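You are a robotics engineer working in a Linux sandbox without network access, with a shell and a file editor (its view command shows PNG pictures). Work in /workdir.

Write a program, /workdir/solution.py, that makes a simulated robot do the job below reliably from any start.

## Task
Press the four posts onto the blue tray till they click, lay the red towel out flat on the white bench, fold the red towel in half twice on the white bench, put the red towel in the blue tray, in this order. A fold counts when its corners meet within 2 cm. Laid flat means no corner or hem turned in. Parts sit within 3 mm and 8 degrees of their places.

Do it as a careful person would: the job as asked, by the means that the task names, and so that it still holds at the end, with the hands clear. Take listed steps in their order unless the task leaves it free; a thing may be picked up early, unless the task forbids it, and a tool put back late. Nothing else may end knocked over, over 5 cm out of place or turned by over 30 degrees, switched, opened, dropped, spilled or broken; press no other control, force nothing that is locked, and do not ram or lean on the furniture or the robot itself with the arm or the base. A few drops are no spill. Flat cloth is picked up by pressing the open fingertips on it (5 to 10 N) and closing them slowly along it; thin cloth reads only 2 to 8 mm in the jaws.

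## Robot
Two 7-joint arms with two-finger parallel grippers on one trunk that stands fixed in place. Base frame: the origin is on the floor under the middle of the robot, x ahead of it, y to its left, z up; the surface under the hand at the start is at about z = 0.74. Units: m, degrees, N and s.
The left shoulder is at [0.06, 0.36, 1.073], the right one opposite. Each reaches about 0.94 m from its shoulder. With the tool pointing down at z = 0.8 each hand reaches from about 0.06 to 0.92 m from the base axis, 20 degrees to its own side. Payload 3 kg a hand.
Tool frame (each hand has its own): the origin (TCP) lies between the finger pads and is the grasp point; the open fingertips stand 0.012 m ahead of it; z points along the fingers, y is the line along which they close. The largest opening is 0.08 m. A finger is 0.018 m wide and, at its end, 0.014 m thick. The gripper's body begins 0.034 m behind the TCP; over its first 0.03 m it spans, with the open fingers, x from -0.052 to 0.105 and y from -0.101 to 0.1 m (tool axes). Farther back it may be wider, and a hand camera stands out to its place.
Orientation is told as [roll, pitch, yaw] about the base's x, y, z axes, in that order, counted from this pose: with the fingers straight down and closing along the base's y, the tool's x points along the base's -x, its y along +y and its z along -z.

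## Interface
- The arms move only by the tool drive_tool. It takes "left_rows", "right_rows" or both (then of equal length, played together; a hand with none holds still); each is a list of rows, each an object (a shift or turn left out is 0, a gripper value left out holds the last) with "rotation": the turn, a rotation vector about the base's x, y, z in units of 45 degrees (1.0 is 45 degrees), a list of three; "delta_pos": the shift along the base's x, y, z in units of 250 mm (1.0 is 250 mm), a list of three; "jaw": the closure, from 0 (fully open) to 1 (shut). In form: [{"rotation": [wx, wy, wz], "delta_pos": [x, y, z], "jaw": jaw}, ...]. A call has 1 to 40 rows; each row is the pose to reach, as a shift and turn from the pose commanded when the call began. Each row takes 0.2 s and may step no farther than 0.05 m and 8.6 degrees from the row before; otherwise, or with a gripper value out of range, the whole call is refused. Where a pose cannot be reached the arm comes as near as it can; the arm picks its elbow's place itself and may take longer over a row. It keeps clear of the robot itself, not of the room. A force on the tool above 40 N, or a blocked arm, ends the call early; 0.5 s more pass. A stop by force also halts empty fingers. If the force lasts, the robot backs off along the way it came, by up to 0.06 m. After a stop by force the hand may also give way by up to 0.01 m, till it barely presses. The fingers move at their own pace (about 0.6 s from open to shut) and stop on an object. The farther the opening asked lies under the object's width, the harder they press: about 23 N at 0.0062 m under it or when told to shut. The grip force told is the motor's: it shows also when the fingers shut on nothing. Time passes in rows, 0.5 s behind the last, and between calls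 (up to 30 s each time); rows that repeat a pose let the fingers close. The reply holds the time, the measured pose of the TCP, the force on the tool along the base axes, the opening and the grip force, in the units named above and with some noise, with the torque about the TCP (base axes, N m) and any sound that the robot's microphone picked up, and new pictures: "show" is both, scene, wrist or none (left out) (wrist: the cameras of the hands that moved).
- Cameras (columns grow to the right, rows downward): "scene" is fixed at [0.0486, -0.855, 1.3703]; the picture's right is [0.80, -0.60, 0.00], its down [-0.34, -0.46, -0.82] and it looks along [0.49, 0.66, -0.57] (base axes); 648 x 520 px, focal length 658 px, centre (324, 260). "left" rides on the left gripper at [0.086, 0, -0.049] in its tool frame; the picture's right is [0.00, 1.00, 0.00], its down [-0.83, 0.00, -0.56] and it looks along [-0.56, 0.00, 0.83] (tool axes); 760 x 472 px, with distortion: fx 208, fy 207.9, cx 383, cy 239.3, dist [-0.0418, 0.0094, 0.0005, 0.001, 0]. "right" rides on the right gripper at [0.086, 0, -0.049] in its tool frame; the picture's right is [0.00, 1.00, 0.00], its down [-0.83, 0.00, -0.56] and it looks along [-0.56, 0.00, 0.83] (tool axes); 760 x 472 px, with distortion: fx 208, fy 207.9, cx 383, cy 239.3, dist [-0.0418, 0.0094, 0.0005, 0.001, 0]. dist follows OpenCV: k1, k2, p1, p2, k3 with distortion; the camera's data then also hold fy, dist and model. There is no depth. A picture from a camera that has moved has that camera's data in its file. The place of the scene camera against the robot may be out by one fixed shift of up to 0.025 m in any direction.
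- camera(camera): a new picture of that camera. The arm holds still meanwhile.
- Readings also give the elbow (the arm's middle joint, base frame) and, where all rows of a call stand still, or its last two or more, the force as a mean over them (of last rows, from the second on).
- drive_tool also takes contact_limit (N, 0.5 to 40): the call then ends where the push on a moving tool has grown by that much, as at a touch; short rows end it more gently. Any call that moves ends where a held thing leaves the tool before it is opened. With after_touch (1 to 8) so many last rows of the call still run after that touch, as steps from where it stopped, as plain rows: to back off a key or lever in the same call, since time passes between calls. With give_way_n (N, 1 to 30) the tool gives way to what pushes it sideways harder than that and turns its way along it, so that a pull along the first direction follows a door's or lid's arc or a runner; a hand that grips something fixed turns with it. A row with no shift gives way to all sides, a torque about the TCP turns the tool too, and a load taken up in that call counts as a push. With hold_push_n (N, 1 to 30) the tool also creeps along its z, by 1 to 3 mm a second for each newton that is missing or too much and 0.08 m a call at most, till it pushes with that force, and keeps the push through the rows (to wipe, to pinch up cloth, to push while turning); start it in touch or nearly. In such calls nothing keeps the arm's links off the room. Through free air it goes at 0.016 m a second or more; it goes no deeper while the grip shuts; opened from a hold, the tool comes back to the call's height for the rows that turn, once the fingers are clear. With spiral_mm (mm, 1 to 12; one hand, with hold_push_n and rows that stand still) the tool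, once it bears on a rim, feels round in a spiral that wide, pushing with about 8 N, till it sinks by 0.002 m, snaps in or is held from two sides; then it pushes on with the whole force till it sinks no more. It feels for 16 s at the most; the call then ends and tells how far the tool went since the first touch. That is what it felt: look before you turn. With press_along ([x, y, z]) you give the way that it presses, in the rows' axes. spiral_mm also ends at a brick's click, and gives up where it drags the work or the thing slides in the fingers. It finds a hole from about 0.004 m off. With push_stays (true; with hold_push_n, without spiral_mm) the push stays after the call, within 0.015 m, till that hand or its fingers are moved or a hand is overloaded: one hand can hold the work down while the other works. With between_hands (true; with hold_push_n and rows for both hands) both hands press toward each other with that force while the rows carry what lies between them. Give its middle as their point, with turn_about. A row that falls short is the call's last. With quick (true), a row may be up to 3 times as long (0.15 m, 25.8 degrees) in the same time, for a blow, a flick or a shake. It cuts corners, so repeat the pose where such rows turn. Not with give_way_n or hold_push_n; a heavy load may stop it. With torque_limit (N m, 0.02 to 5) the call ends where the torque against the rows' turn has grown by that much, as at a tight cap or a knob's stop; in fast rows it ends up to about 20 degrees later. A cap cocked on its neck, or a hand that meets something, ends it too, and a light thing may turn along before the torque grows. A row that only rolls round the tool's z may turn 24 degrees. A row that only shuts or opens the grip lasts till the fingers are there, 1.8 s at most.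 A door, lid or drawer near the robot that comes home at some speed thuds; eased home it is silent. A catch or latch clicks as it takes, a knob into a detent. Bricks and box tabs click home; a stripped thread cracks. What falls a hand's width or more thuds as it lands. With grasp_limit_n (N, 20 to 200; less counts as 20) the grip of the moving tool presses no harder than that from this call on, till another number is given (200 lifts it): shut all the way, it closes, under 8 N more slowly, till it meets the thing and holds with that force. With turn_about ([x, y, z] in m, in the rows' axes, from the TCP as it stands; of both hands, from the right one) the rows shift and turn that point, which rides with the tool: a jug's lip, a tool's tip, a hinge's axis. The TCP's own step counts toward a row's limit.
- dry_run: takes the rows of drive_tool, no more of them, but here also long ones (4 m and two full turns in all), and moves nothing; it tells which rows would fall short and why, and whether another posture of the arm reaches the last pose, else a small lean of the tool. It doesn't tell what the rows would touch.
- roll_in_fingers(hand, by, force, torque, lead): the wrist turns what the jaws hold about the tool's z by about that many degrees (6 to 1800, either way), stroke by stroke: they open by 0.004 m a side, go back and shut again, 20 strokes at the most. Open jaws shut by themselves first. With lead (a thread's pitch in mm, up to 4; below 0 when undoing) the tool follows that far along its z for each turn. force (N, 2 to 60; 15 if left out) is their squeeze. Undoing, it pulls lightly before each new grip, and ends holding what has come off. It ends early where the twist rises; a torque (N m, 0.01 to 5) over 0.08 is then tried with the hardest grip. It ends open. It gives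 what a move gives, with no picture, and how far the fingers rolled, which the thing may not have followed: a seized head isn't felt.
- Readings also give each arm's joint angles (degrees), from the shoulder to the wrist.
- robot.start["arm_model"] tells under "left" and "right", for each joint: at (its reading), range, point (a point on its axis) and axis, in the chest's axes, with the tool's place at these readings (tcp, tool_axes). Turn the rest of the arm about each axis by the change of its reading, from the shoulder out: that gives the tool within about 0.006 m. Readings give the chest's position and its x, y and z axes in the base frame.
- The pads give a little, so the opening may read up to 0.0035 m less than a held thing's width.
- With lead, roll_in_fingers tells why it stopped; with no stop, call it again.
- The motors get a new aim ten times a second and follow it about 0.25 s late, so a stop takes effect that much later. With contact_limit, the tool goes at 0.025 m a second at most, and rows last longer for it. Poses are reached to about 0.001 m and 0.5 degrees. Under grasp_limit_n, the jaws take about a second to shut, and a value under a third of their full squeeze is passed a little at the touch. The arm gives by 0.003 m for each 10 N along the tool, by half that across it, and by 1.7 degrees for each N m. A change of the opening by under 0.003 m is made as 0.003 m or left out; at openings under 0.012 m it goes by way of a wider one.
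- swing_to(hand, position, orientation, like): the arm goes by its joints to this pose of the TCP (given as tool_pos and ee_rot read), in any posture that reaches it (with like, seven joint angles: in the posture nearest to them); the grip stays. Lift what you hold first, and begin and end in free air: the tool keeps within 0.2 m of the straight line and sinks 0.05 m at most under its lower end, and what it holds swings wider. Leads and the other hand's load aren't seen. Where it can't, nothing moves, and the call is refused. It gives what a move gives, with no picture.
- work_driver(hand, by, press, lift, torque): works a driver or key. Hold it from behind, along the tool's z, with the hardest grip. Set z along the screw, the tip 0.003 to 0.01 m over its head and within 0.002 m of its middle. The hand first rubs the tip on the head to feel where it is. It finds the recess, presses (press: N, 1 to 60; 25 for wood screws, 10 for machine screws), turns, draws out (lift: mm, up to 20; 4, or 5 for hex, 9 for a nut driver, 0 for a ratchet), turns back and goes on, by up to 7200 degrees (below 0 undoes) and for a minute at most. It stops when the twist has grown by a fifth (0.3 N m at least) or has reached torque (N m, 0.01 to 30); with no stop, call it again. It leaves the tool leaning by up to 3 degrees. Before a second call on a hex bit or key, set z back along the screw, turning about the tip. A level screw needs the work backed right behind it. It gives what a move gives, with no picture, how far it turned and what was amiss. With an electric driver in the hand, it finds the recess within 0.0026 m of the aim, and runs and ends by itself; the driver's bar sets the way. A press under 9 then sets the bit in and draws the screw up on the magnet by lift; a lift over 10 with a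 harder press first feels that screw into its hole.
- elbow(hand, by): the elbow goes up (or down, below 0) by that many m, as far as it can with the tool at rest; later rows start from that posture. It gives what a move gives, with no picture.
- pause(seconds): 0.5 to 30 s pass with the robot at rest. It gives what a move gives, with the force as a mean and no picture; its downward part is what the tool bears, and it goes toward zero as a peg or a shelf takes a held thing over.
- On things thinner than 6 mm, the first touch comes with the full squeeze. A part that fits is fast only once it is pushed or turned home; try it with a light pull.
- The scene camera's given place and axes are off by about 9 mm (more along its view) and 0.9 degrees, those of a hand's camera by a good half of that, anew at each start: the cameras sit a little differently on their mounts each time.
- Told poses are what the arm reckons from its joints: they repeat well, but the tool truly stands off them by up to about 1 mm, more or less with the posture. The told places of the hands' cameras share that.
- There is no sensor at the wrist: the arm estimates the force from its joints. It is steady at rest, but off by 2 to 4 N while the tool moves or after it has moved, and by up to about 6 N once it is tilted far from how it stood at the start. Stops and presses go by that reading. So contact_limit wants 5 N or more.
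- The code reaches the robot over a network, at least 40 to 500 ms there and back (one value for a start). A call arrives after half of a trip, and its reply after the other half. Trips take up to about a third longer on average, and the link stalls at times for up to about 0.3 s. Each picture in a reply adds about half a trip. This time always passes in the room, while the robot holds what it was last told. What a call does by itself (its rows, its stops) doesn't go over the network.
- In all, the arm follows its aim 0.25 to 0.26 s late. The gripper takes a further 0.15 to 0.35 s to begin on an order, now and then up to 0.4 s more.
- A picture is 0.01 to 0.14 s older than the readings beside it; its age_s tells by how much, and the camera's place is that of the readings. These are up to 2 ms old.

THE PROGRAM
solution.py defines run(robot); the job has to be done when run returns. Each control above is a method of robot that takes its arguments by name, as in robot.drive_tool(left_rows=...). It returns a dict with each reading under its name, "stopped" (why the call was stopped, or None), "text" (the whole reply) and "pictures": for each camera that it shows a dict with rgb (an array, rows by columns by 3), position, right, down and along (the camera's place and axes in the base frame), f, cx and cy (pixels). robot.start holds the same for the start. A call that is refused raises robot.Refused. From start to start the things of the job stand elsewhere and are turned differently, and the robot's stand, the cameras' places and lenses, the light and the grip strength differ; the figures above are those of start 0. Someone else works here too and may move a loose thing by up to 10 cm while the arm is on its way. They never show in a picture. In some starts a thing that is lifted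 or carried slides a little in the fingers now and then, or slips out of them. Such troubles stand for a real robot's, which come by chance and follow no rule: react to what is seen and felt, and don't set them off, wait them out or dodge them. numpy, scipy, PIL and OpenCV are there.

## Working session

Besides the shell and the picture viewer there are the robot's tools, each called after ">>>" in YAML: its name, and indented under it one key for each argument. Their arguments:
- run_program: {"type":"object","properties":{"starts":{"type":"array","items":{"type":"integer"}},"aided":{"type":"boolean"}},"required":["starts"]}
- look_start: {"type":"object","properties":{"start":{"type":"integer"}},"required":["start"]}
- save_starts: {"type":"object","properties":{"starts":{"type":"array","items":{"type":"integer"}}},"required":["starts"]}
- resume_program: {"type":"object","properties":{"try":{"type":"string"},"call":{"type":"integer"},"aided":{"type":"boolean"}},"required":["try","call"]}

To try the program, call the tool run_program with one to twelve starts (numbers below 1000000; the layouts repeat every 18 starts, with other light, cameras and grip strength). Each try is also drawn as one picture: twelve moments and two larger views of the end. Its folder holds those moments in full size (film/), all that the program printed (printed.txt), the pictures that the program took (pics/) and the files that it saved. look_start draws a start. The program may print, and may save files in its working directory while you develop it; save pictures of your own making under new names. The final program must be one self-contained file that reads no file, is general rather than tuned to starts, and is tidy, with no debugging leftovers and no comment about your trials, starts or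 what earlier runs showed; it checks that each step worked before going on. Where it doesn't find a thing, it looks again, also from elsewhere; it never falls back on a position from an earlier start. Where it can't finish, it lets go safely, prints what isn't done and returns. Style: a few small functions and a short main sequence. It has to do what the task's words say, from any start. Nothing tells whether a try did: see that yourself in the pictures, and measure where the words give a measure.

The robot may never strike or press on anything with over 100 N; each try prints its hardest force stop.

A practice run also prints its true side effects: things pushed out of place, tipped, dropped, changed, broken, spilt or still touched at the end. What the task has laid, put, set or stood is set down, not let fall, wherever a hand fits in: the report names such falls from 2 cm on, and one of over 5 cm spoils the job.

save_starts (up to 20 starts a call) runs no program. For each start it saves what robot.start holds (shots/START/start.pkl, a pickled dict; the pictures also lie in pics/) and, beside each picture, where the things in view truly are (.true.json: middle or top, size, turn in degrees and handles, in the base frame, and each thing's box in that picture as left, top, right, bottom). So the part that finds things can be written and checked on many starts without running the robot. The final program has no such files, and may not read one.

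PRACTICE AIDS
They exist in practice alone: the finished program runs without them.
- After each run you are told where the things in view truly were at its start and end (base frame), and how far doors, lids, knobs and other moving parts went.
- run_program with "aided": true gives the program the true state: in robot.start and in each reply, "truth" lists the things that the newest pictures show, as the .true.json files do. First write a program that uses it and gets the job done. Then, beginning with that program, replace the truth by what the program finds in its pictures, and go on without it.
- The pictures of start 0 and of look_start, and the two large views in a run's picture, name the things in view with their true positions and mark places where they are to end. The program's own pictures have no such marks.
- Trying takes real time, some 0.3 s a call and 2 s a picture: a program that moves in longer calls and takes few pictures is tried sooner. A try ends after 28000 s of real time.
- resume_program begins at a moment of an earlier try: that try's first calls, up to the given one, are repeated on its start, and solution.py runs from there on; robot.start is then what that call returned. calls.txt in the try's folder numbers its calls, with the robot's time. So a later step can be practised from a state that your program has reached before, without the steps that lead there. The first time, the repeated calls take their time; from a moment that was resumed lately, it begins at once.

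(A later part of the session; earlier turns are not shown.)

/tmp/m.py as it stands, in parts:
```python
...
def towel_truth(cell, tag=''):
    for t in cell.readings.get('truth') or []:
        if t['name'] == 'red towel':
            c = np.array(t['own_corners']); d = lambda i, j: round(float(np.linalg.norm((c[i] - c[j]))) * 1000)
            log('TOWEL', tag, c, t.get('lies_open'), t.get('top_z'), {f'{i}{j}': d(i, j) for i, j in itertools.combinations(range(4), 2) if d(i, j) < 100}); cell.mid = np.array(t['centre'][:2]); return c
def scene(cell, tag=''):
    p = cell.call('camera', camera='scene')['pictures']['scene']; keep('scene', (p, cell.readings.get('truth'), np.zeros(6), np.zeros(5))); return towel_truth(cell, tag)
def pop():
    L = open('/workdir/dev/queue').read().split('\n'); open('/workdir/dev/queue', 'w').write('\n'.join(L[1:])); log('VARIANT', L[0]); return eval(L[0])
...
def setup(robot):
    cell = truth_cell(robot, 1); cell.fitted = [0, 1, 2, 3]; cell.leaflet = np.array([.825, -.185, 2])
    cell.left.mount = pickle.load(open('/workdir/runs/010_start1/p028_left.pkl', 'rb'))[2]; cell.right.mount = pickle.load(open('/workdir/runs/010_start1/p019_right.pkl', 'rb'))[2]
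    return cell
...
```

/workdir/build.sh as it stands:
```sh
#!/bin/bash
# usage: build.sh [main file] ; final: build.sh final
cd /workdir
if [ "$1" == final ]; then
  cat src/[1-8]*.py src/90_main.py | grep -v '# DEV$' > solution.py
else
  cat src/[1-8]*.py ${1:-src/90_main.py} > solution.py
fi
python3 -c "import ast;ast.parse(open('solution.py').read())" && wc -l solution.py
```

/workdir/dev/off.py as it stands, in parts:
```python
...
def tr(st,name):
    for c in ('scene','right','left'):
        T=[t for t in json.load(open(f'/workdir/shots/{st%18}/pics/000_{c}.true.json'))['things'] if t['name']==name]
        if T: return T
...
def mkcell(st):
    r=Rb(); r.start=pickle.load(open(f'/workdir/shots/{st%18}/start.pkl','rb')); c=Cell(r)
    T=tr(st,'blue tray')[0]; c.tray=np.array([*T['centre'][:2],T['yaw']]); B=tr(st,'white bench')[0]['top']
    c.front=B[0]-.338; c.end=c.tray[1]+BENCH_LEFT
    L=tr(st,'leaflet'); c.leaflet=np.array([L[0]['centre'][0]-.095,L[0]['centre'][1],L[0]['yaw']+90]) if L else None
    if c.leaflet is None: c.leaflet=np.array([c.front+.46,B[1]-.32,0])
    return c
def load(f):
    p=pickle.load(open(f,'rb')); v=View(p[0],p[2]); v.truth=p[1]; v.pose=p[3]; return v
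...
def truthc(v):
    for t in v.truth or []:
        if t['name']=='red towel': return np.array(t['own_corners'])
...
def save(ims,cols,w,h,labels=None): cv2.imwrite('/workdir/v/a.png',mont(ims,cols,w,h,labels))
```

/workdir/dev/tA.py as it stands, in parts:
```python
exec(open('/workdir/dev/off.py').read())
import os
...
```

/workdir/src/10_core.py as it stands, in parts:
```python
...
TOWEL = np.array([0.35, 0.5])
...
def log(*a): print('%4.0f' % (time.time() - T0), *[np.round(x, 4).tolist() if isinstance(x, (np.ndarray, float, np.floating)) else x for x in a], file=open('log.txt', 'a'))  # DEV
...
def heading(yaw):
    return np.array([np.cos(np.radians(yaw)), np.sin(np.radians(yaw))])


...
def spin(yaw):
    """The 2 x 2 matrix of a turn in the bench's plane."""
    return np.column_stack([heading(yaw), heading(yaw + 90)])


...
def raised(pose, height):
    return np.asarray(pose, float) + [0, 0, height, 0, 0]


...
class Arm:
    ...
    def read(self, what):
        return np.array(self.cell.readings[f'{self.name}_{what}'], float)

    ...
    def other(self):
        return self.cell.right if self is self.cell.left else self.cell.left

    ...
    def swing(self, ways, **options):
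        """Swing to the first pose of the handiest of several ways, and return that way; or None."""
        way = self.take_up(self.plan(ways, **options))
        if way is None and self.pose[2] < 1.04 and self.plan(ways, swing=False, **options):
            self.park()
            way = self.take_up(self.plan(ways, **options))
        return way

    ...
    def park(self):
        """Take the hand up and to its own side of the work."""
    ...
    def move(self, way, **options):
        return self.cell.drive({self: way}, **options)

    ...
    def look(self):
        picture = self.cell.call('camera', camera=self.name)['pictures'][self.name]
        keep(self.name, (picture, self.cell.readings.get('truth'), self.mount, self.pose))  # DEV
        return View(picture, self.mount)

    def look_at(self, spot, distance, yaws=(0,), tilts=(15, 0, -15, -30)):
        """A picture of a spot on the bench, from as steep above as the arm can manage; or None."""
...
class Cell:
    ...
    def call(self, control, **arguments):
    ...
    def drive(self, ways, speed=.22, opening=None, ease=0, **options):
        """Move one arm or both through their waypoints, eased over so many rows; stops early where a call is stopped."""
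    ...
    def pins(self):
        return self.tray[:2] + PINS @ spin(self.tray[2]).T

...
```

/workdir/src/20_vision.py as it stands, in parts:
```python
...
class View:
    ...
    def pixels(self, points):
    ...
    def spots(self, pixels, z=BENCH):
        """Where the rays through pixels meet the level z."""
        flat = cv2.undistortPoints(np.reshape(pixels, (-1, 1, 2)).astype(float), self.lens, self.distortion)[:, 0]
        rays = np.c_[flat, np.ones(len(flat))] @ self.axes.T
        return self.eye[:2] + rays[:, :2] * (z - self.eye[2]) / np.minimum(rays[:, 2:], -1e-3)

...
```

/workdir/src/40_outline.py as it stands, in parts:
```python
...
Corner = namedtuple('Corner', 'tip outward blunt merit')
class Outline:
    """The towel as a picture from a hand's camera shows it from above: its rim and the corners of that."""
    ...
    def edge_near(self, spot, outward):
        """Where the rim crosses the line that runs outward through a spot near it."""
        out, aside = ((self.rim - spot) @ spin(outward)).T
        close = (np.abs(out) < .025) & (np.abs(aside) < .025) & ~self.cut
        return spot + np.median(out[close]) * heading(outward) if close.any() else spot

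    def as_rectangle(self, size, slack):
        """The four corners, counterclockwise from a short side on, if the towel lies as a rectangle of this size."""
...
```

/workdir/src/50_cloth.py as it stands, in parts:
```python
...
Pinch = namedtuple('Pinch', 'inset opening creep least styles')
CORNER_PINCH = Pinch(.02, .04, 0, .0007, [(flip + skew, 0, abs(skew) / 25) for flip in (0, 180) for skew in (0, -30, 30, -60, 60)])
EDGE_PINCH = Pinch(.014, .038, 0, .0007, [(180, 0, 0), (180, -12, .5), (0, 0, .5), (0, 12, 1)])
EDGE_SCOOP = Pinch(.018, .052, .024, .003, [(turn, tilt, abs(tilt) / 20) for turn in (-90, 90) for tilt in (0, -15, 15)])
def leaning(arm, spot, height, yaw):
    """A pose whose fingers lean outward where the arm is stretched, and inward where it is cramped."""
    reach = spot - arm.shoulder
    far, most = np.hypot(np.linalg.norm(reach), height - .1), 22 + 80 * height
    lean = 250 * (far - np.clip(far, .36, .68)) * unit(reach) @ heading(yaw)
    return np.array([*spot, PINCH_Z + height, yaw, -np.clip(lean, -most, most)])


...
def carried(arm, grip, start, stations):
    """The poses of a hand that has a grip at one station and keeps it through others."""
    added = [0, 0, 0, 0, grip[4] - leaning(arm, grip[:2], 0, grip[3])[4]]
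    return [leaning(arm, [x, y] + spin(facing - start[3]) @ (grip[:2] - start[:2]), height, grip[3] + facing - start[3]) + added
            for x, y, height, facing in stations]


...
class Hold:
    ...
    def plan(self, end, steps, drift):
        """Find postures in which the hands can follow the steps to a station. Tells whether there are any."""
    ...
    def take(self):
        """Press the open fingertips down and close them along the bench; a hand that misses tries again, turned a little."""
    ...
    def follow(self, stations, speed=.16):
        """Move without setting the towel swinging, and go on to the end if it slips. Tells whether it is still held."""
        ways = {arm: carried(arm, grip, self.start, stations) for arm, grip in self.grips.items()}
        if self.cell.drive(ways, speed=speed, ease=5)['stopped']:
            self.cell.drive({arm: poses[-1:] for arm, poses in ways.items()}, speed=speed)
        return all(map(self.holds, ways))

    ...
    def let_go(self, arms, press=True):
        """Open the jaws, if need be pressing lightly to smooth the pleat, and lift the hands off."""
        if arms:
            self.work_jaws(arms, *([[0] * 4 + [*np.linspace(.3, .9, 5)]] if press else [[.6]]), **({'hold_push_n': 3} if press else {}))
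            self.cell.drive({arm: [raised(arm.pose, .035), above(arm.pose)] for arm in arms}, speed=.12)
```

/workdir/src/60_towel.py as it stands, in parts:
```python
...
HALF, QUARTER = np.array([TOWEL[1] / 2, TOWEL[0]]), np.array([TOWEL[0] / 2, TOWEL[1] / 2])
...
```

```bash
cd /workdir && sed -n '1,14p;28,54p' dev/z50.py; sed -n '/^class Hold/,$p' dev/z50.py; sed -n '/^def meet_corners/,/^def fold_towel/p' dev/z60.py; sed -n '/^def handiest_end/,/^def hold_by_pair/p' dev/z60.py
```

```text
# ---------------------------------------------------------------- handling cloth

PINCH_Z, HOVER = BENCH + 0.016, 0.11
# How far inside a corner the TCP stands, how wide the jaws open, and the least that they read on all layers.
# Fingers that start on the cloth take its top layer only; those that start beside it scoop up all layers.
Pinch = namedtuple('Pinch', 'inset opening least')
TOP_LAYER, ONE_LAYER = Pinch(.02, .04, .0007), Pinch(.021, .054, .0007)
TWO_LAYERS, FOUR_LAYERS = Pinch(.031, .072, .003), Pinch(.022, .06, .006)
# Ways to set a hand on a corner: its turn from the corner's direction, its added tilt, and their cost.
ANY_WAY = [(flip + skew, 0, abs(skew) / 25) for flip in (0, 180) for skew in (0, -30, 30, -60, 60)]
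CAMERA_OUT = [(180 + skew, tilt, abs(skew) / 30 - tilt / 30) for skew in (0, 25, -25, 45) for tilt in (0, -15)]
ALONG_EDGE = [(90, 0, 0), (-90, 0, 0)]


# A station (x, y, height, facing) places the middle between the hands and turns the held edge to face a way.
# Steps (back, height) lead to the station at which the towel is let go.

def trailing(length):
    """Steps that let a hanging towel down, its free hem first, and draw it out flat."""
    return [(length + .075, length + .03), (length + .035, length - .015), (.045, .012), (0, .004)]


def doubling(length):
    """Steps that lay the lower half of a hanging towel out backward, and bring the held edge forward over it."""
    return [(-.09, length + .02), (-.05, length - .02), (.005, length - .05), (length / 2 + .005, length / 2 - .025),
            (.1, .105), (0, .008)]


def course(start, end, steps):
    """The stations from a grip on the bench up, round and through the steps; the sixth is the first step."""
    lay = np.array([(*(end[:2] - back * heading(end[3])), height, end[3]) for back, height in steps])
    return np.array([*np.linspace(start + [0, 0, .04, 0], lay[0], 6), *lay[1:]])


def carried(arm, grip, start, stations):
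    """The poses of a hand that has a grip at one station and keeps it through others."""
    added = np.array([0, 0, 0, 0, grip[4] - leaning(arm, grip[:2], 0, grip[3])[4]])
    return [leaning(arm, [x, y] + spin(facing - start[3]) @ (grip - added)[:2] - spin(facing - start[3]) @ start[:2],
                    height, grip[3] + facing - start[3]) + added for x, y, height, facing in stations]


class Hold:
    """One hand or two at corners of the towel, and the course along which they are to carry it."""

    def __init__(self, cell, corners, facing, pinch):
        self.cell, self.corners, self.pinch = cell, corners, pinch
        self.spots = {arm: corner.tip - pinch.inset * heading(corner.outward) for arm, corner in corners.items()}
        self.flanks = {arm: np.copysign(1, wrap(corner.outward - facing)) for arm, corner in corners.items()}
        self.start = np.array([*np.mean(list(self.spots.values()), 0), 0, facing])
        self.stations = self.plans = self.grips = None

    def plan(self, end, steps, styles):
        """Find postures in which the hands can follow the steps to a station. Tells whether there are any."""
        self.stations, choices = course(self.start, end, steps), {}
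        for arm, spot in self.spots.items():
            ways = []
            for turn, tilt, _ in styles:
                grip = leaning(arm, spot, 0, self.corners[arm].outward + self.flanks[arm] * turn) + [0, 0, 0, 0, tilt]
                poses = carried(arm, grip, self.start, self.stations)
                ways.append([above(grip), grip, *poses, above(poses[-1])])
            choices[arm] = ways, [cost for _, _, cost in styles]
        self.plans = plan_together(choices, self.pinch.opening)
        log('HOLD', [a.name for a in self.spots], self.start, end, self.plans and np.array([p[0] for p in self.plans.values()]))  # DEV
        return self.plans is not None

    def hover(self):
        """Swing the hands over their corners. Tells whether they got there."""
        for arm, plan in sorted(self.plans.items(), key=lambda item: -item[0].side):
            if arm.other not in self.plans:
                arm.other.park()
            if np.isinf(arm.rate_swings(plan[1][None])[0]):
                arm.park()
            if np.isinf(arm.rate_swings(plan[1][None])[0]) or arm.take_up([plan]) is None:
                return False
        self.rehearse()
        return True

    def rehearse(self):
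        rows = {}
        for arm, (_, _, way) in self.plans.items():
            place, axes = arm.origin
            turns = Rotation.from_matrix(tool_axes(way[1:]) @ axes.T).as_rotvec(degrees=True) / 45
            rows[f'{arm.name}_rows'] = [{'delta_pos': s.tolist(), 'rotation': t.tolist()} for s, t in zip((way[1:, :3] - place) / .25, turns)]
        r = self.cell.robot.dry_run(**rows); log('DRY', {k: v for k, v in r.items() if not k.startswith(('left_', 'right_', 'chest', 'truth'))})

    def aim(self, arm, skew):
        """The grip on a hand's corner as a close look shows it; None if the towel has been moved."""
        corner, planned = self.corners[arm], self.plans[arm][2][1]
        seen = Outline(self.cell, arm.look(), corner.tip)
        tip = (seen.corner_near(corner.tip, corner.outward, .03) or corner).tip
        log('AIM', arm.name, skew, tip - corner.tip, np.linalg.norm(seen.rim - tip, axis=1).min())  # DEV
        if np.linalg.norm(seen.rim - tip, axis=1).min() > .015:
            return None
        self.corners[arm] = corner._replace(tip=tip)
        return np.array([*(tip - self.pinch.inset * heading(corner.outward + skew)), planned[2], planned[3] + skew, planned[4]])

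    def work_jaws(self, arms, openings, **options):
        rows = [{'jaw': float(1 - opening / MAX_OPENING)} for opening in openings]
        self.cell.call('drive_tool', **{f'{arm.name}_rows': rows for arm in arms}, **options)

    def holds(self, arm):
        return self.pinch.least < arm.read('grip_width') < .02

    def take(self):
        """Press the open fingertips down and close them along the bench; a hand that misses tries again, turned a little."""
        waiting, opening = list(self.plans), self.pinch.opening
        for skew in (0, 20, -20, 10) if self.hover() else ():
            grips = {arm: self.aim(arm, skew) for arm in waiting}
            if any(grip is None for grip in grips.values()):
                break
            self.cell.drive({arm: [raised(grip, .035)] for arm, grip in grips.items()}, opening=opening)
            self.cell.drive({arm: [raised(grip, .006)] for arm, grip in grips.items()}, speed=.08)
            self.work_jaws(grips, [opening] * 5 + [*np.linspace(opening, 0, 8), 0], hold_push_n=7)
            if any(arm.read('grip_force') < 15 for arm in grips):
                self.work_jaws(grips, [0, 0])
            self.cell.drive({arm: [raised(grip, .012)] for arm, grip in grips.items()}, speed=.06)
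            log('PINCH', [a.name for a in grips], np.array([a.read('grip_width') for a in grips]))  # DEV
            waiting = [arm for arm in self.plans if not self.holds(arm)]
            if not waiting:
                self.grips = {arm: np.array([*arm.pose[:2], *plan[2][1, 2:]]) for arm, plan in self.plans.items()}
                self.settle_grips()
                return True
            self.let_go(waiting, press=False)
        self.let_go([arm for arm in self.plans if arm not in waiting], press=False)
        return False

    def settle_grips(self, slack=.003):
        """Centre the grips on the first station, as far apart as the hands now stand."""
        span = np.linalg.norm(np.ptp([arm.pose[:2] for arm in self.grips], axis=0))
        for arm, grip in self.grips.items():
            grip[:2] = self.start[:2] + unit(self.spots[arm] - self.start[:2]) * (span - slack) / 2

    def poses(self, stations):
        return {arm: carried(arm, grip, self.start, stations) for arm, grip in self.grips.items()}

    def follow(self, ways, speed=.16):
        """Move without setting the towel swinging, and go on to the end if it slips. Tells whether it is still held."""
        if self.cell.drive(ways, speed=speed, ease=5)['stopped']:
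            self.cell.drive({arm: poses[-1:] for arm, poses in ways.items()}, speed=speed)
        return all(map(self.holds, ways))

    def stretch(self):
        """Draw the hanging towel taut between the hands."""
        left, right = self.cell.left, self.cell.right
        apart = right.pose[:2] + .58 * unit(left.pose[:2] - right.pose[:2])
        left.move([[*apart, *left.pose[2:]]], speed=.025, contact_limit=7)
        self.settle_grips(.008)
        log('SPAN', np.linalg.norm(left.pose[:2] - right.pose[:2]))  # DEV

    def let_go(self, arms, press=True):
        """Open the jaws, pressing lightly to smooth the pleat, and lift the hands off."""
        if arms and press:
            self.work_jaws(arms, [0] * 5 + [*np.linspace(.012, self.pinch.opening - .012, 6)], hold_push_n=3)
        elif arms:
            self.cell.drive({arm: [raised(arm.pose, -.004)] for arm in arms}, opening=self.pinch.opening)
        if arms:
            self.cell.drive({arm: [raised(arm.pose, .035), above(arm.pose)] for arm in arms}, speed=.12)


def meet_corners(hold):
    """Bring each held corner down on the corner that lies below it, as its hand's camera shows that."""
    ways = {}
    for arm, (pose,) in hold.poses(hold.stations[-1:]).items():
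        outward = hold.corners[arm].outward + hold.stations[-1, 3] - hold.start[3]
        below = Outline(hold.cell, arm.look(), pose[:2]).corner_near(pose[:2] + hold.pinch.inset * heading(outward), outward, .09)
        log('BELOW', arm.name, below and below.tip, below and below.tip - pose[:2] - hold.pinch.inset * heading(outward), below and below.blunt)  # DEV
        if below:
            pose = np.array([*(below.tip - .9 * hold.pinch.inset * heading(outward)), *pose[2:]])
        ways[arm] = [pose + [*(-.025 * heading(hold.stations[-1, 3])), .035, 0, 0], pose]
    towel_truth(hold.cell, 'below')  # DEV
    return hold.follow(ways, .1)


def fold_towel(cell, towel, size, pinch):
def handiest_end(hold, facing, size, steps):
    """The cost of the best place to lay the towel with a size (depth, width), facing a way, and the station there."""
    cell, turn = hold.cell, facing - hold.start[3]
    middles = level_grid(cell.front + np.arange(.1, .45, .015), cell.tray[1] + np.arange(.2, .8, .015))[..., :2].reshape(-1, 2)
    rim = middles[:, None] + (SQUARE * size) @ spin(facing).T
    room = np.min([cell.beside_tray(rim) - .1, cell.before_leaflet(rim, BENCH) - .055,
                   2 * (rim[..., 0] - cell.front - .045), .5 * (cell.end - .2 - rim[..., 1])], axis=(0, 2))
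    costs = (np.minimum(room, 0) / .025) ** 2 + (turn / 120) ** 2
    costs += np.min([strain(cell.left, rim[:, a]) + strain(cell.right, rim[:, b]) for a, b in FLANKS], 0)
    ends = middles + (size[0] / 2 - .7 * hold.pinch.inset) * heading(facing)
    for arm, spot in hold.spots.items():
        hands = ends + spin(turn) @ (spot - hold.start[:2])
        costs += np.max([strain(arm, hands - back * heading(facing), height) for back, height in steps], 0) + strain(arm, spot)
    return costs.min() + np.linalg.norm(ends[costs.argmin()] - hold.start[:2]), np.array([*ends[costs.argmin()], 0, facing])


def best_hold(options, steps, styles, tries=8, **how):
    """Of options (cost, end, hold), the cheapest hold that the arms can carry through; or None."""
    for _, end, hold in sorted(options, key=lambda option: option[0])[:tries]:
        if hold.plan(end, steps, styles, **how):
            return hold
    return None


def two_handed(cell, towel, pair, pinch, size, steps):
    """Options for taking a pair of corners, one in each hand, and laying the towel with that edge leading."""
    options = []
    for right, left in (pair, pair[::-1]):
        across = 90 + wrap(bearing(left.tip - right.tip) - 90)
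        side = 90 * np.sign(((left.tip + right.tip) / 2 - towel.middle) @ heading(across + 90))
        if abs(across - 90) < 125:
            hold = Hold(cell, {cell.right: right, cell.left: left}, across + side, pinch)
            for final in range(30, 151, 15):
                cost, end = handiest_end(hold, final + side, size, steps)
                options.append((cost + ((final - 90) / 60) ** 2 + ((across - 90) / 120) ** 2, end, hold))
    return options


def hold_by_pair(cell, towel, least):
```

```bash
cd /workdir && cat > dev/x6.py <<'E'
class TH(Hold):
    def aim(self, arm, skew):
        corner, pinch, planned = self.corners[arm], self.pinches[arm], self.plans[arm][2][1]
        if pinch.creep: skew = 0
        return np.array([*(corner.tip - pinch.inset * heading(corner.outward + skew)), planned[2], planned[3] + skew, planned[4]])
def truth(cell, tag, pic=False):
    if pic: return scene(cell, tag)
    cell.call('camera', camera='scene'); return towel_truth(cell, tag)
def doubling(length):
    return [(-.1, length + .02), (-.06, length - .015), (.005, length - .045), (length / 2 + .005, length / 2 - .025), (.1, .105), (0, .008)]
def top(cell, spot, d=.28):
    cell.right.park(); cell.left.look_at(spot, d, tilts=(25, 15, 0, -15)); return towel_truth(cell, 'END')
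def zlay(cell, places, facing, end, length, held, free, press, over=0, drift=.7, pics=True):
    """held, free: arm -> corner indices (or None)"""
    hold = TH(cell, places, facing); steps = doubling(length)
    assert hold.plan(np.array(end), steps, drift)
    assert hold.take()
    truth(cell, 'taken')
    if pics:
        for a in hold.grips: a.look()
    hold.follow(hold.stations[:7], .2); truth(cell, 'hung', pics)
    hold.follow(hold.stations[6:-1], .14); c = truth(cell, 'below', pics)
    ways = {}; shift = None
    for arm in sorted(hold.grips, key=lambda a: held[a] is None):
        pose = carried(arm, hold.grips[arm], hold.start, hold.stations[-1:])[0]
        if held[arm] is not None:
            tip0 = hold.corners[arm].tip if hold.pinches[arm] is CORNER_PINCH or len(places[arm]) < 3 else None
            rel = spin(end[3] - facing) @ (hold.tips[arm] - hold.spots[arm]) if hasattr(hold, 'tips') else spin(end[3] - facing) @ (TIPS[arm] - hold.spots[arm])
            target = c[free[arm], :2].mean(0) - rel + over * heading(end[3])
            shift = target - pose[:2]; log('SHIFT', arm.name, shift)
        pose[:2] += shift
        ways[arm] = [pose + [*(-.025 * heading(end[3])), .035, 0, 0], pose]
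    cell.drive(ways, speed=.1, ease=4); truth(cell, 'placed')
    if pics:
        for a in hold.grips: a.look()
    hold.let_go(hold.grips, press)
    return top(cell, np.array(end[:2]) - .1 * heading(end[3]))
TIPS = {}
def one(cell, end=(.585, .03, 0, -90)):
    c = towel_truth(cell); R, L = cell.right, cell.left
    TIPS.update({R: c[2, :2], L: c[3, :2]})
    P = CORNER_PINCH._replace(styles=[(180 + s, t, abs(s) / 30 - t / 30) for s in (0, 25, -25) for t in (0, -15)])
    zlay(cell, {R: (Corner(c[2, :2], -134, 0, 1), P), L: (Corner(c[3, :2], -44, 0, 1), P)}, -89, end, .486, {R: [2], L: [3]}, {R: [1], L: [0]}, True, over=.002)
def experiment(robot):
    cell = setup(robot); f, k = pop(); f(cell, **k)
E
echo "one, {}" > dev/queue; cat dev/x_base.py dev/x6.py > /tmp/m.py; ./build.sh /tmp/m.py
cat > dev/lg.sh <<'E'
d=$(ls -d /workdir/runs/* | tail -1); echo $d; grep -E "${1:-TOWEL|PINCH|HOLD|SHIFT|Error|line |VARIANT|REFUSED|NEAR}" $d/log.txt | sed 's/, / /g; s/0\././g' | cut -c1-${2:-220}
E
```

```text
1320 solution.py
```

>>> resume_program:
  try: "011_start1"
  call: 161
  aided: true

```text
start 1: the program ran to its end; ended at 377 s after 23 calls; force stops 0; side effects: none; picture: runs/040_start1/film.png
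truly, at the start (base frame, m): blue tray middle [0.63, -0.227, 0.755], turned 88.0 degrees; yellow post middle [0.491, 0.0, 0.75], turned -133.0 degrees; yellow post middle [0.749, 0.073, 0.75], turned 139.0 degrees; yellow post middle [0.622, 0.064, 0.75], turned -41.0 degrees; yellow post middle [0.4, -0.058, 0.75], turned 81.0 degrees; red towel middle [0.621, 0.287, 0.761], its own corners [[0.538, 0.173, 0.741], [0.605, 0.211, 0.742], [0.756, 0.262, 0.741], [0.588, 0.446, 0.741]], 24% lying open; white bench top [0.693, 0.17, 0.74], turned 90.0 degrees; towel tray top [0.63, -0.227, 0.745], turned 88.0 degrees; leaflet middle [0.914, -0.182, 0.873], turned -89.0 degrees
truly, at the end (base frame, m): blue tray middle [0.631, -0.226, 0.755], turned 88.0 degrees; yellow post middle [0.782, -0.344, 0.784], turned -139.0 degrees; yellow post middle [0.474, -0.336, 0.784], turned 48.0 degrees; yellow post middle [0.48, -0.108, 0.784], turned 119.0 degrees; yellow post middle [0.788, -0.116, 0.784], turned 138.0 degrees; red towel middle [0.578, 0.092, 0.742], its own corners [[0.754, -0.036, 0.741], [0.401, -0.031, 0.741], [0.403, -0.027, 0.761], [0.746, -0.037, 0.745]], 50% lying open; white bench top [0.693, 0.17, 0.74], turned 90.0 degrees; towel tray top [0.631, -0.226, 0.745], turned 88.0 degrees; leaflet middle [0.914, -0.182, 0.873], turned -89.0 degrees
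```

```bash
cd /workdir && bash dev/lg.sh
```

```text
/workdir/runs/040_start1
   1 VARIANT one {}
   1 TOWEL  [[.762 .512 .747] [.416 .498 .745] [.423 -.009 .749] [.772 .007 .741]] .97 .752 {}
   2 HOLD ['right' 'left'] [.5973 .0131 .0 -89.0] [.585 .03 .0 -9.0] [.1194 1.766]
  73 PINCH ['right' 'left'] [.0025 .0018]
  75 TOWEL taken [[.762 .506 .747] [.411 .489 .745] [.43 -.006 .771] [.771 .006 .757]] .94 .771 {}
 107 TOWEL hung [[.75 -.064 .771] [.403 -.083 .781] [.415 -.085 1.27] [.754 -.077 1.267]] .1 1.27 {}
 140 TOWEL below [[.752 -.033 .741] [.402 -.028 .741] [.417 .115 .868] [.757 .125 .851]] .56 .868 {}
 140 SHIFT right [-.0094 -.0409]
 140 SHIFT left [-.0066 -.0558]
 161 TOWEL placed [[.754 -.036 .741] [.401 -.031 .741] [.407 -.026 .772] [.749 -.033 .757]] .49 .772 {'03': 17 '12': 32}
 198 TOWEL END [[.754 -.036 .741] [.401 -.031 .741] [.403 -.027 .761] [.746 -.037 .745]] .5 .761 {'03': 9 '12': 20}
```

```bash
cd /workdir && cat > dev/pv.py <<'E'
exec(open('/workdir/dev/off.py').read())
d=sorted(glob.glob('/workdir/runs/*'))[-1] if len(sys.argv)<4 else glob.glob('/workdir/runs/'+sys.argv[3]+'*')[0]
fs=sorted(glob.glob(d+'/p*.pkl')); sel=eval(sys.argv[1]); cols=int(sys.argv[2])
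fs=[f for f in fs if int(f.split('/')[-1][1:4]) in sel]; ims=[]
for f in fs:
    v=load(f); im=np.ascontiguousarray(v.picture['rgb'][...,::-1]); im=cv2.resize(im,None,fx=2,fy=2,interpolation=cv2.INTER_CUBIC); c=truthc(v)
    if c is not None:
        for k,p in enumerate(v.pixels(c)): u=tuple((2*p+.5).round().astype(int).clip(-5000,5000).tolist()); cv2.circle(im,u,4,(0,255,0),1); cv2.putText(im,str(k),(u[0]+5,u[1]+5),0,.6,(255,255,0),2)
    ims.append(im[0:750,0:1000] if 'scene' in f else im[170:890,290:1250] if v.pose[2]<.9 else im[100:760,320:1200])
w=1560//cols; save(ims,cols,w,w*3//4,[f.split('/')[-1][:-4] for f in fs])
E
python3 dev/pv.py 'range(1,10)' 3; ls runs/040_start1; grep -n PINCH runs/040_start1/log.txt
```

```text
calls.txt
film
film.png
log.txt
p001_right.pkl
p002_left.pkl
p003_scene.pkl
p004_scene.pkl
p005_right.pkl
p006_left.pkl
p007_left.pkl
pics
printed.txt
solution.py
18:  73 PINCH ['right', 'left'] [0.0025, 0.0018]
```

View /workdir/v/a.png

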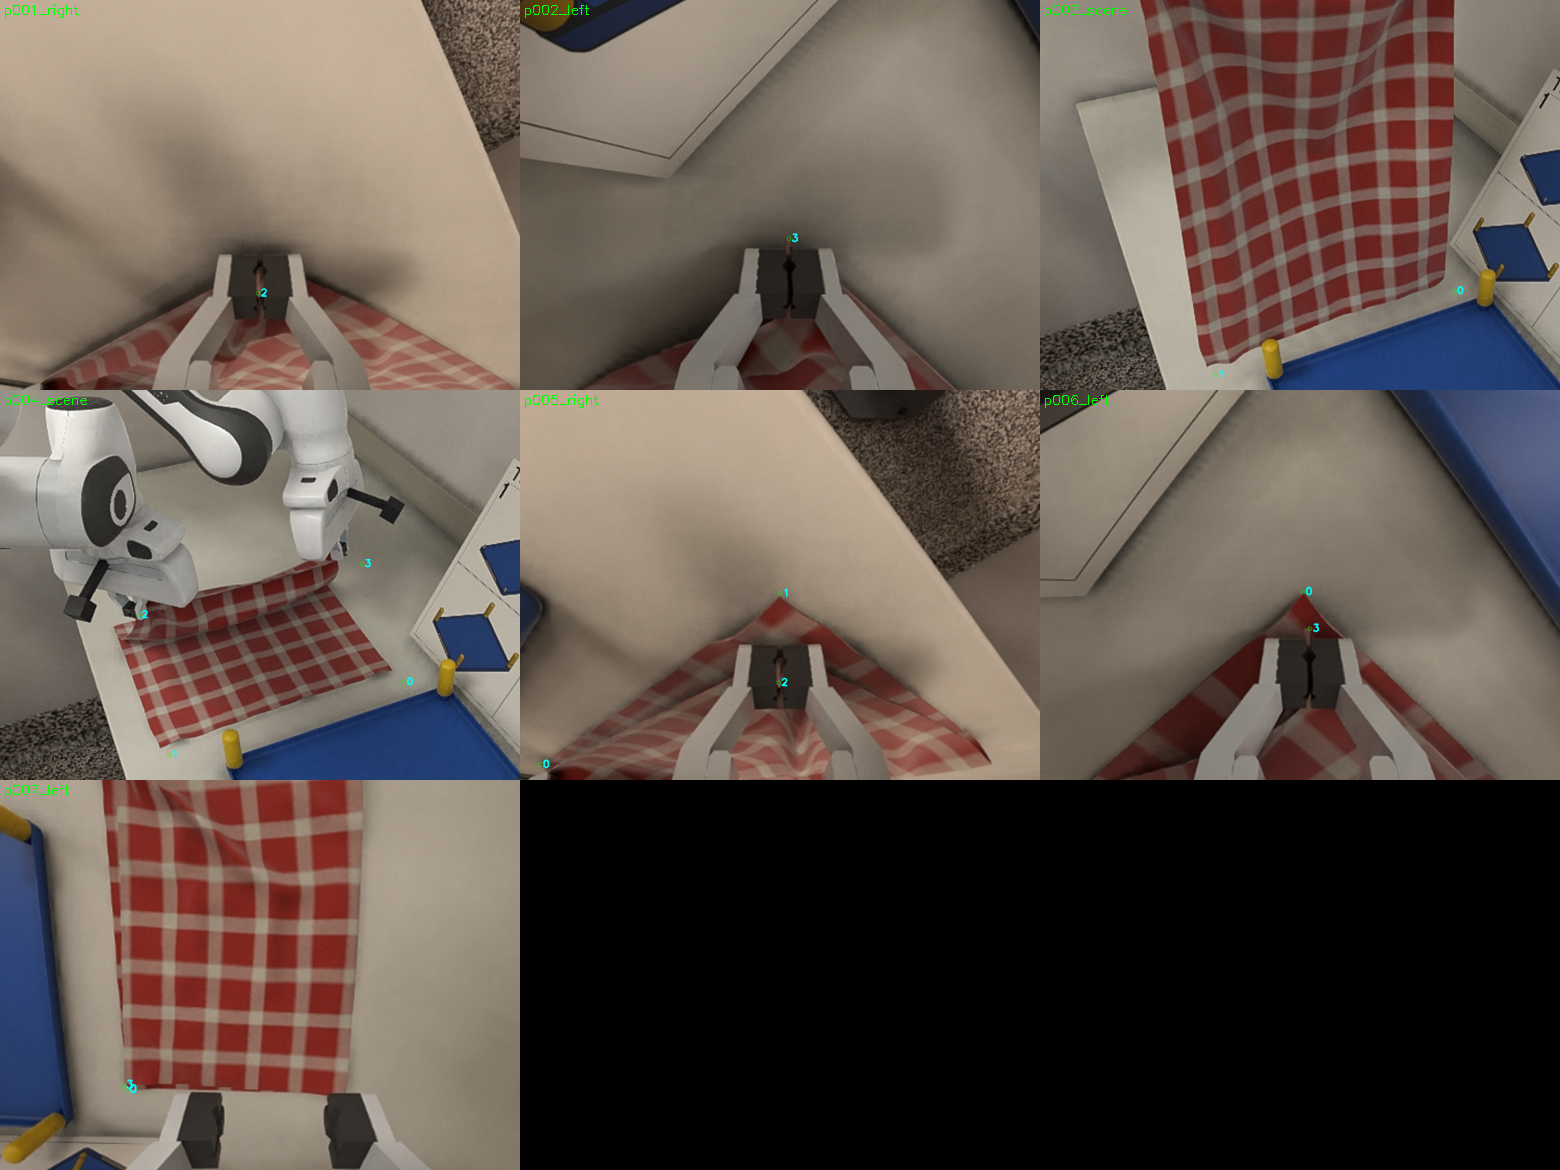

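```bash
cd /workdir && tail -2 runs/040_start1/calls.txt | cut -c1-150; cat >> dev/x6.py <<'E'
def iron(cell, arm, tip, out, force=6):
    """wipe with the shut fingertips from inside out over a tip"""
    ways = [[raised(g, .08), g, g + [*(.04 * heading(out)), 0, 0, 0]] for g in (leaning(arm, tip - .04 * heading(out), .002, out + t) for t in (90, -90, 0, 180))]
    arm.other.park(); way = arm.swing(ways, opening=.01)
    cell.drive({arm: [raised(way[1], .03)]}, opening=0)
    cell.drive({arm: [way[1], way[2]]}, speed=.06); truth(cell, 'wiped')
    cell.call('drive_tool', **{f'{arm.name}_rows': [{}] * 6}, hold_push_n=force); truth(cell, 'pressed')
    arm.move([raised(arm.pose, .06)]); truth(cell, 'ironed')
def two(cell, irn=True, end=(.53, .2, 0, 180), inn=.03, scoop=(.018, .052, .024), press=False, over=0):
    c = towel_truth(cell); R, L = cell.right, cell.left
    if irn: iron(cell, R, np.array([.401, -.031]), -135); c = towel_truth(cell)
    A = c[[1, 2], :2].mean(0); M = np.array([.408, .212]); TIPS.update({R: A, L: M})
    S = Pinch(*scoop, .003, EDGE_SCOOP.styles)
    P = CORNER_PINCH._replace(styles=[(180 + s, t, abs(s) / 30 - t / 30) for s in (0, 25, -25, 45, -45) for t in (0, -15)])
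    zlay(cell, {R: (Corner(A + [0, inn], 180, 0, 1), S), L: (Corner(M - [0, inn], 180, 0, 1), S)}, 180, end, .35 - .035, {R: [1, 2], L: None}, {R: [0, 3]}, press, over=over)
E
echo "two, {}" > dev/queue; cat dev/x_base.py dev/x6.py > /tmp/m.py; ./build.sh /tmp/m.py
```

```text
183 377.0 s swing_to
184 377.1 s camera
1335 solution.py
```

>>> resume_program:
  try: "040_start1"
  call: 184
  aided: true

```text
start 1: the program ran to its end; ended at 440 s after 38 calls; force stops 0; side effects: none; picture: runs/041_start1/film.png
truly, at the start (base frame, m): blue tray middle [0.63, -0.227, 0.755], turned 88.0 degrees; yellow post middle [0.491, 0.0, 0.75], turned -133.0 degrees; yellow post middle [0.749, 0.073, 0.75], turned 139.0 degrees; yellow post middle [0.622, 0.064, 0.75], turned -41.0 degrees; yellow post middle [0.4, -0.058, 0.75], turned 81.0 degrees; red towel middle [0.621, 0.287, 0.761], its own corners [[0.538, 0.173, 0.741], [0.605, 0.211, 0.742], [0.756, 0.262, 0.741], [0.588, 0.446, 0.741]], 24% lying open; white bench top [0.693, 0.17, 0.74], turned 90.0 degrees; towel tray top [0.63, -0.227, 0.745], turned 88.0 degrees; leaflet middle [0.914, -0.182, 0.873], turned -89.0 degrees
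truly, at the end (base frame, m): blue tray middle [0.631, -0.226, 0.755], turned 88.0 degrees; yellow post middle [0.782, -0.344, 0.784], turned -139.0 degrees; yellow post middle [0.474, -0.336, 0.784], turned 48.0 degrees; yellow post middle [0.48, -0.108, 0.784], turned 119.0 degrees; yellow post middle [0.788, -0.116, 0.784], turned 138.0 degrees; red towel middle [0.57, 0.241, 0.748], its own corners [[0.461, 0.121, 0.746], [0.501, 0.126, 0.743], [0.484, 0.139, 0.752], [0.511, 0.108, 0.744]], 26% lying open; white bench top [0.693, 0.17, 0.74], turned 90.0 degrees; towel tray top [0.631, -0.226, 0.745], turned 88.0 degrees; leaflet middle [0.914, -0.182, 0.873], turned -89.0 degrees
```

```bash
cd /workdir && bash dev/lg.sh
```

```text
/workdir/runs/041_start1
 170 VARIANT two {}
 170 TOWEL  [[.754 -.036 .741] [.401 -.031 .741] [.403 -.027 .761] [.746 -.037 .745]] .5 .761 {'03': 9 '12': 20}
 187 TOWEL wiped [[.737 -.046 .741] [.379 -.056 .741] [.384 -.055 .744] [.729 -.047 .745]] .5 .758 {'03': 9 '12': 6}
 197 TOWEL pressed [[.737 -.046 .741] [.379 -.056 .741] [.385 -.055 .743] [.729 -.047 .745]] .5 .757 {'03': 9 '12': 6}
 201 TOWEL ironed [[.737 -.046 .741] [.38 -.056 .741] [.384 -.053 .751] [.728 -.047 .745]] .5 .757 {'03': 10 '12': 11}
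 201 TOWEL  [[.737 -.046 .741] [.38 -.056 .741] [.384 -.053 .751] [.728 -.047 .745]] .5 .757 {'03': 10 '12': 11}
 202 HOLD ['right' 'left'] [.437 .0788 .0 18.0] [.53 .2 .0 18.0] [.0238 .6679]
 243 PINCH ['right' 'left'] [.0029 .005]
 317 PINCH ['right'] [.004]
 319 TOWEL taken [[.731 -.051 .741] [.421 -.048 .754] [.423 -.033 .75] [.721 -.053 .745]] .44 .779 {'03': 11 '12': 16}
 355 TOWEL hung [[.433 .115 .753] [.415 .073 1.081] [.416 .089 1.077] [.432 .102 .776]] .07 1.105 {'03': 26 '12': 17}
 380 TOWEL below [[.451 .129 .746] [.615 .076 .849] [.616 .091 .846] [.497 .105 .744]] .29 .878 {'03': 52 '12': 15}
 380 SHIFT right [-.0011 .0494]
 402 TOWEL placed [[.461 .121 .746] [.514 .123 .754] [.515 .138 .75] [.511 .108 .744]] .26 .781 {'01': 54 '02': 57 '03': 52 '12': 16 '13': 18 '23': 31}
 430 TOWEL END [[.461 .121 .746] [.501 .126 .743] [.484 .139 .752] [.511 .108 .744]] .26 .78 {'01': 40 '02': 30 '03': 52 '12': 23 '13': 21 '23': 42}
```

```bash
cd /workdir && cat >> dev/x6.py <<'E'
def line(cell, end=(.73, .11, 0, 0), scoop=(.018, .052, .024), left='pinch', steps=((.34, .2), (.31, .15), (.23, .14), (.04, .012), (0, .004)), dx=(0, 0), pics=True, press=False, edge=.213):
    c = towel_truth(cell); R, L = cell.right, cell.left
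    H = c[:, :2].mean(0); F = np.array([H[0] + .004, edge])
    seen = Outline(cell, L.look()); k = seen.as_rectangle(HALF, .04); log('SEEN', k and np.array([q.tip for q in k]))
    F = seen.edge_near(F, 90); log('SEEN', H, F, seen.edge_near(H, -90))
    S = Pinch(*scoop, .002, EDGE_SCOOP.styles)
    hold = TH(cell, {R: (Corner(H + [dx[0], 0], -91, 0, 1), S), L: (Corner(F + [dx[1], 0], 89, 0, 1), EDGE_PINCH if left == 'pinch' else S)}, end[3] - 1)
    assert hold.plan(np.array(end), steps, .2)
    assert hold.take(); truth(cell, 'taken')
    if pics:
        for a in hold.grips: a.look()
    hold.follow(hold.stations[:7], .15); truth(cell, 'hung', pics)
    if pics:
        for a in hold.grips: a.look()
    hold.follow(hold.stations[6:], .12); truth(cell, 'held')
    hold.let_go(hold.grips, press)
    top(cell, np.array(end[:2]) - .08 * heading(end[3]), .22)
E
sed -i "s/round(float(np.linalg.norm((c\[i\] - c\[j\]))) \* 1000)/round(float(np.linalg.norm((c[i] - c[j])[:2])) * 1000)/; s/if d(i, j) < 100})/if d(i, j) < 100 and abs(c[i,2]-c[j,2]) < .1})/" dev/x_base.py
echo "line, {}" > dev/queue; cat dev/x_base.py dev/x6.py > /tmp/m.py; ./build.sh /tmp/m.py
```

```text
1352 solution.py
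```

>>> resume_program:
  try: "040_start1"
  call: 184
  aided: true

```text
start 1: the program ran to its end; ended at 418 s after 22 calls; force stops 0; side effects: none; picture: runs/042_start1/film.png
truly, at the start (base frame, m): blue tray middle [0.63, -0.227, 0.755], turned 88.0 degrees; yellow post middle [0.491, 0.0, 0.75], turned -133.0 degrees; yellow post middle [0.749, 0.073, 0.75], turned 139.0 degrees; yellow post middle [0.622, 0.064, 0.75], turned -41.0 degrees; yellow post middle [0.4, -0.058, 0.75], turned 81.0 degrees; red towel middle [0.621, 0.287, 0.761], its own corners [[0.538, 0.173, 0.741], [0.605, 0.211, 0.742], [0.756, 0.262, 0.741], [0.588, 0.446, 0.741]], 24% lying open; white bench top [0.693, 0.17, 0.74], turned 90.0 degrees; towel tray top [0.63, -0.227, 0.745], turned 88.0 degrees; leaflet middle [0.914, -0.182, 0.873], turned -89.0 degrees
truly, at the end (base frame, m): blue tray middle [0.631, -0.226, 0.755], turned 88.0 degrees; yellow post middle [0.782, -0.344, 0.784], turned -139.0 degrees; yellow post middle [0.474, -0.336, 0.784], turned 48.0 degrees; yellow post middle [0.48, -0.108, 0.784], turned 119.0 degrees; yellow post middle [0.788, -0.116, 0.784], turned 138.0 degrees; red towel middle [0.636, 0.14, 0.75], its own corners [[0.657, 0.087, 0.741], [0.489, 0.131, 0.741], [0.557, -0.018, 0.746], [0.634, -0.031, 0.744]], 32% lying open; white bench top [0.693, 0.17, 0.74], turned 90.0 degrees; towel tray top [0.631, -0.226, 0.745], turned 88.0 degrees; leaflet middle [0.914, -0.182, 0.873], turned -89.0 degrees
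```

```bash
cd /workdir && bash dev/lg.sh 'TOWEL|PINCH|HOLD|SEEN|Error|line |VARIANT|NEAR'; python3 dev/pv.py 'range(2,10)' 3
```

```text
/workdir/runs/042_start1
   1 VARIANT line {}
   1 TOWEL  [[.754 -.036 .741] [.401 -.031 .741] [.403 -.027 .761] [.746 -.037 .745]] .5 .761 {'03': 8 '12': 4}
   2 SEEN None
   2 SEEN [.576 -.0328] [.58 .2195] [.576 -.0325]
   3 HOLD ['right' 'left'] [.5782 .1074 .0 -1.0] [.73 .11 .0 .0] [.0 2.2196]
  35 PINCH ['right' 'left'] [.0115 .0043]
  36 TOWEL taken [[.749 -.028 .741] [.405 -.022 .741] [.407 -.021 .757] [.739 -.028 .745]] .46 .774 {'03': 10 '12': 2}
  66 TOWEL hung [[.536 .106 .743] [.378 .114 .741] [.387 -.025 .813] [.4 -.001 .812]] .18 .966 {'23': 27}
 101 TOWEL held [[.657 .087 .741] [.489 .131 .741] [.555 -.017 .746] [.632 -.031 .746]] .32 .777 {'23': 78}
 133 TOWEL END [[.657 .087 .741] [.489 .131 .741] [.557 -.018 .746] [.634 -.031 .744]] .32 .778 {'23': 78}
```

View /workdir/v/a.png

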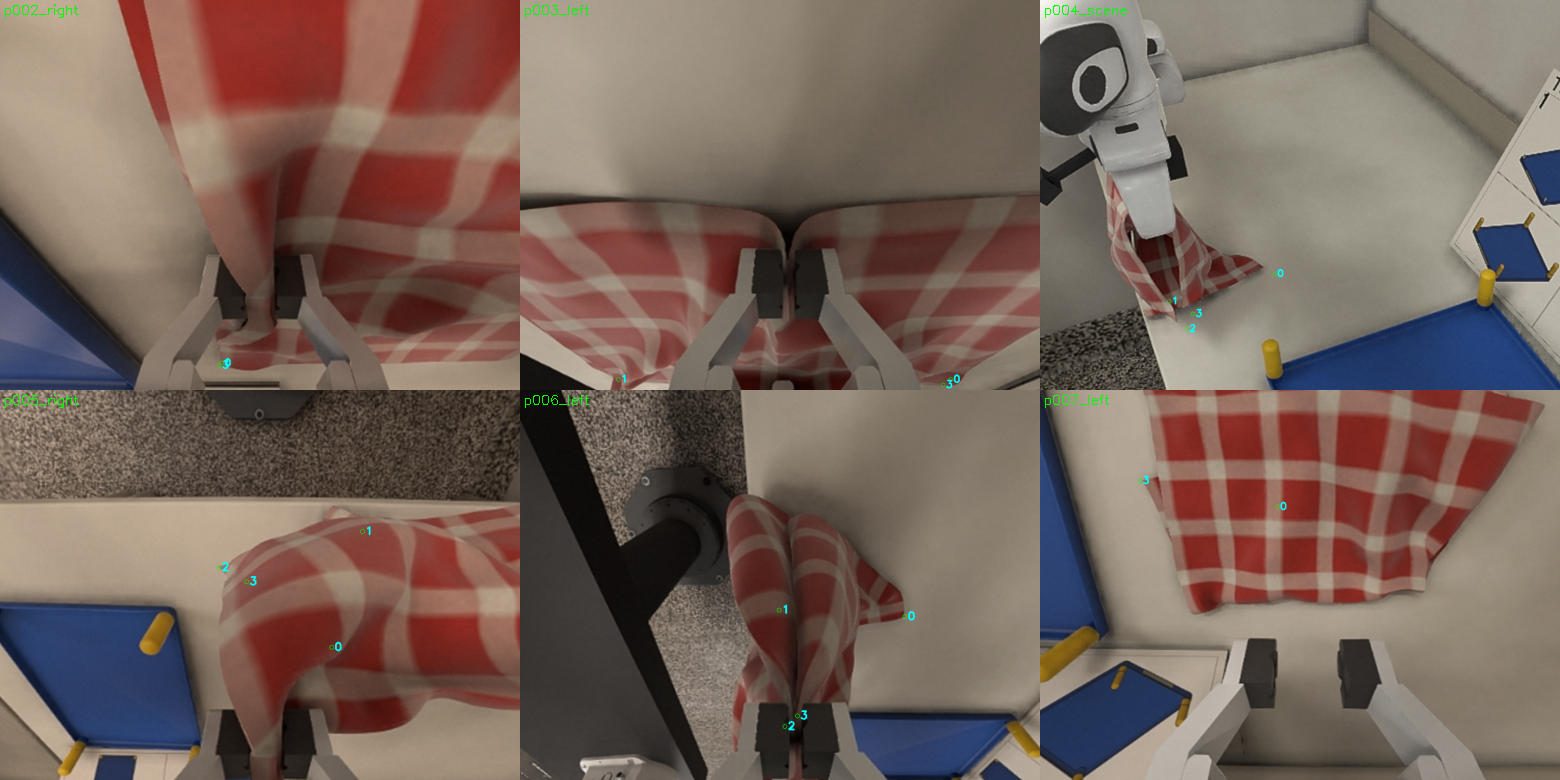

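```bash
cd /workdir && cat > /tmp/s.py <<'E'
exec(open('/workdir/dev/off.py').read())
import matplotlib if False else None
E
cat > /tmp/s.py <<'E'
exec(open('/workdir/dev/off.py').read())
ims=[]
for st in range(18):
    c=mkcell(st); c.end=tr(st,'white bench')[0]['top'][1]+.615; c.fitted=[0,1,2,3]
    im=np.full((300,420,3),255,np.uint8); to=lambda p:(int((1.05-p[1])*240),int((1.2-p[0])*240))
    B=tr(st,'white bench')[0]['top']
    cv2.rectangle(im,to((c.front,c.end)),to((c.front+.67,B[1]-.615)),(200,200,200),-1)
    cv2.fillPoly(im,[np.array([to(p) for p in c.pins()])],(255,100,0))
    a=c.leaflet[:2]; d=heading(c.leaflet[2]+90)*.21; cv2.line(im,to(a-d),to(a+d),(0,0,0),3)
    for arm,col in ((c.right,(0,0,255)),(c.left,(0,160,0))):
        for r in (.36,.78): cv2.circle(im,to(arm.shoulder),int(r*240),col,1)
    ims.append(im)
save(ims,5,320,230,[str(k) for k in range(18)])
E
python3 /tmp/s.py
```

```text
(no output)
```

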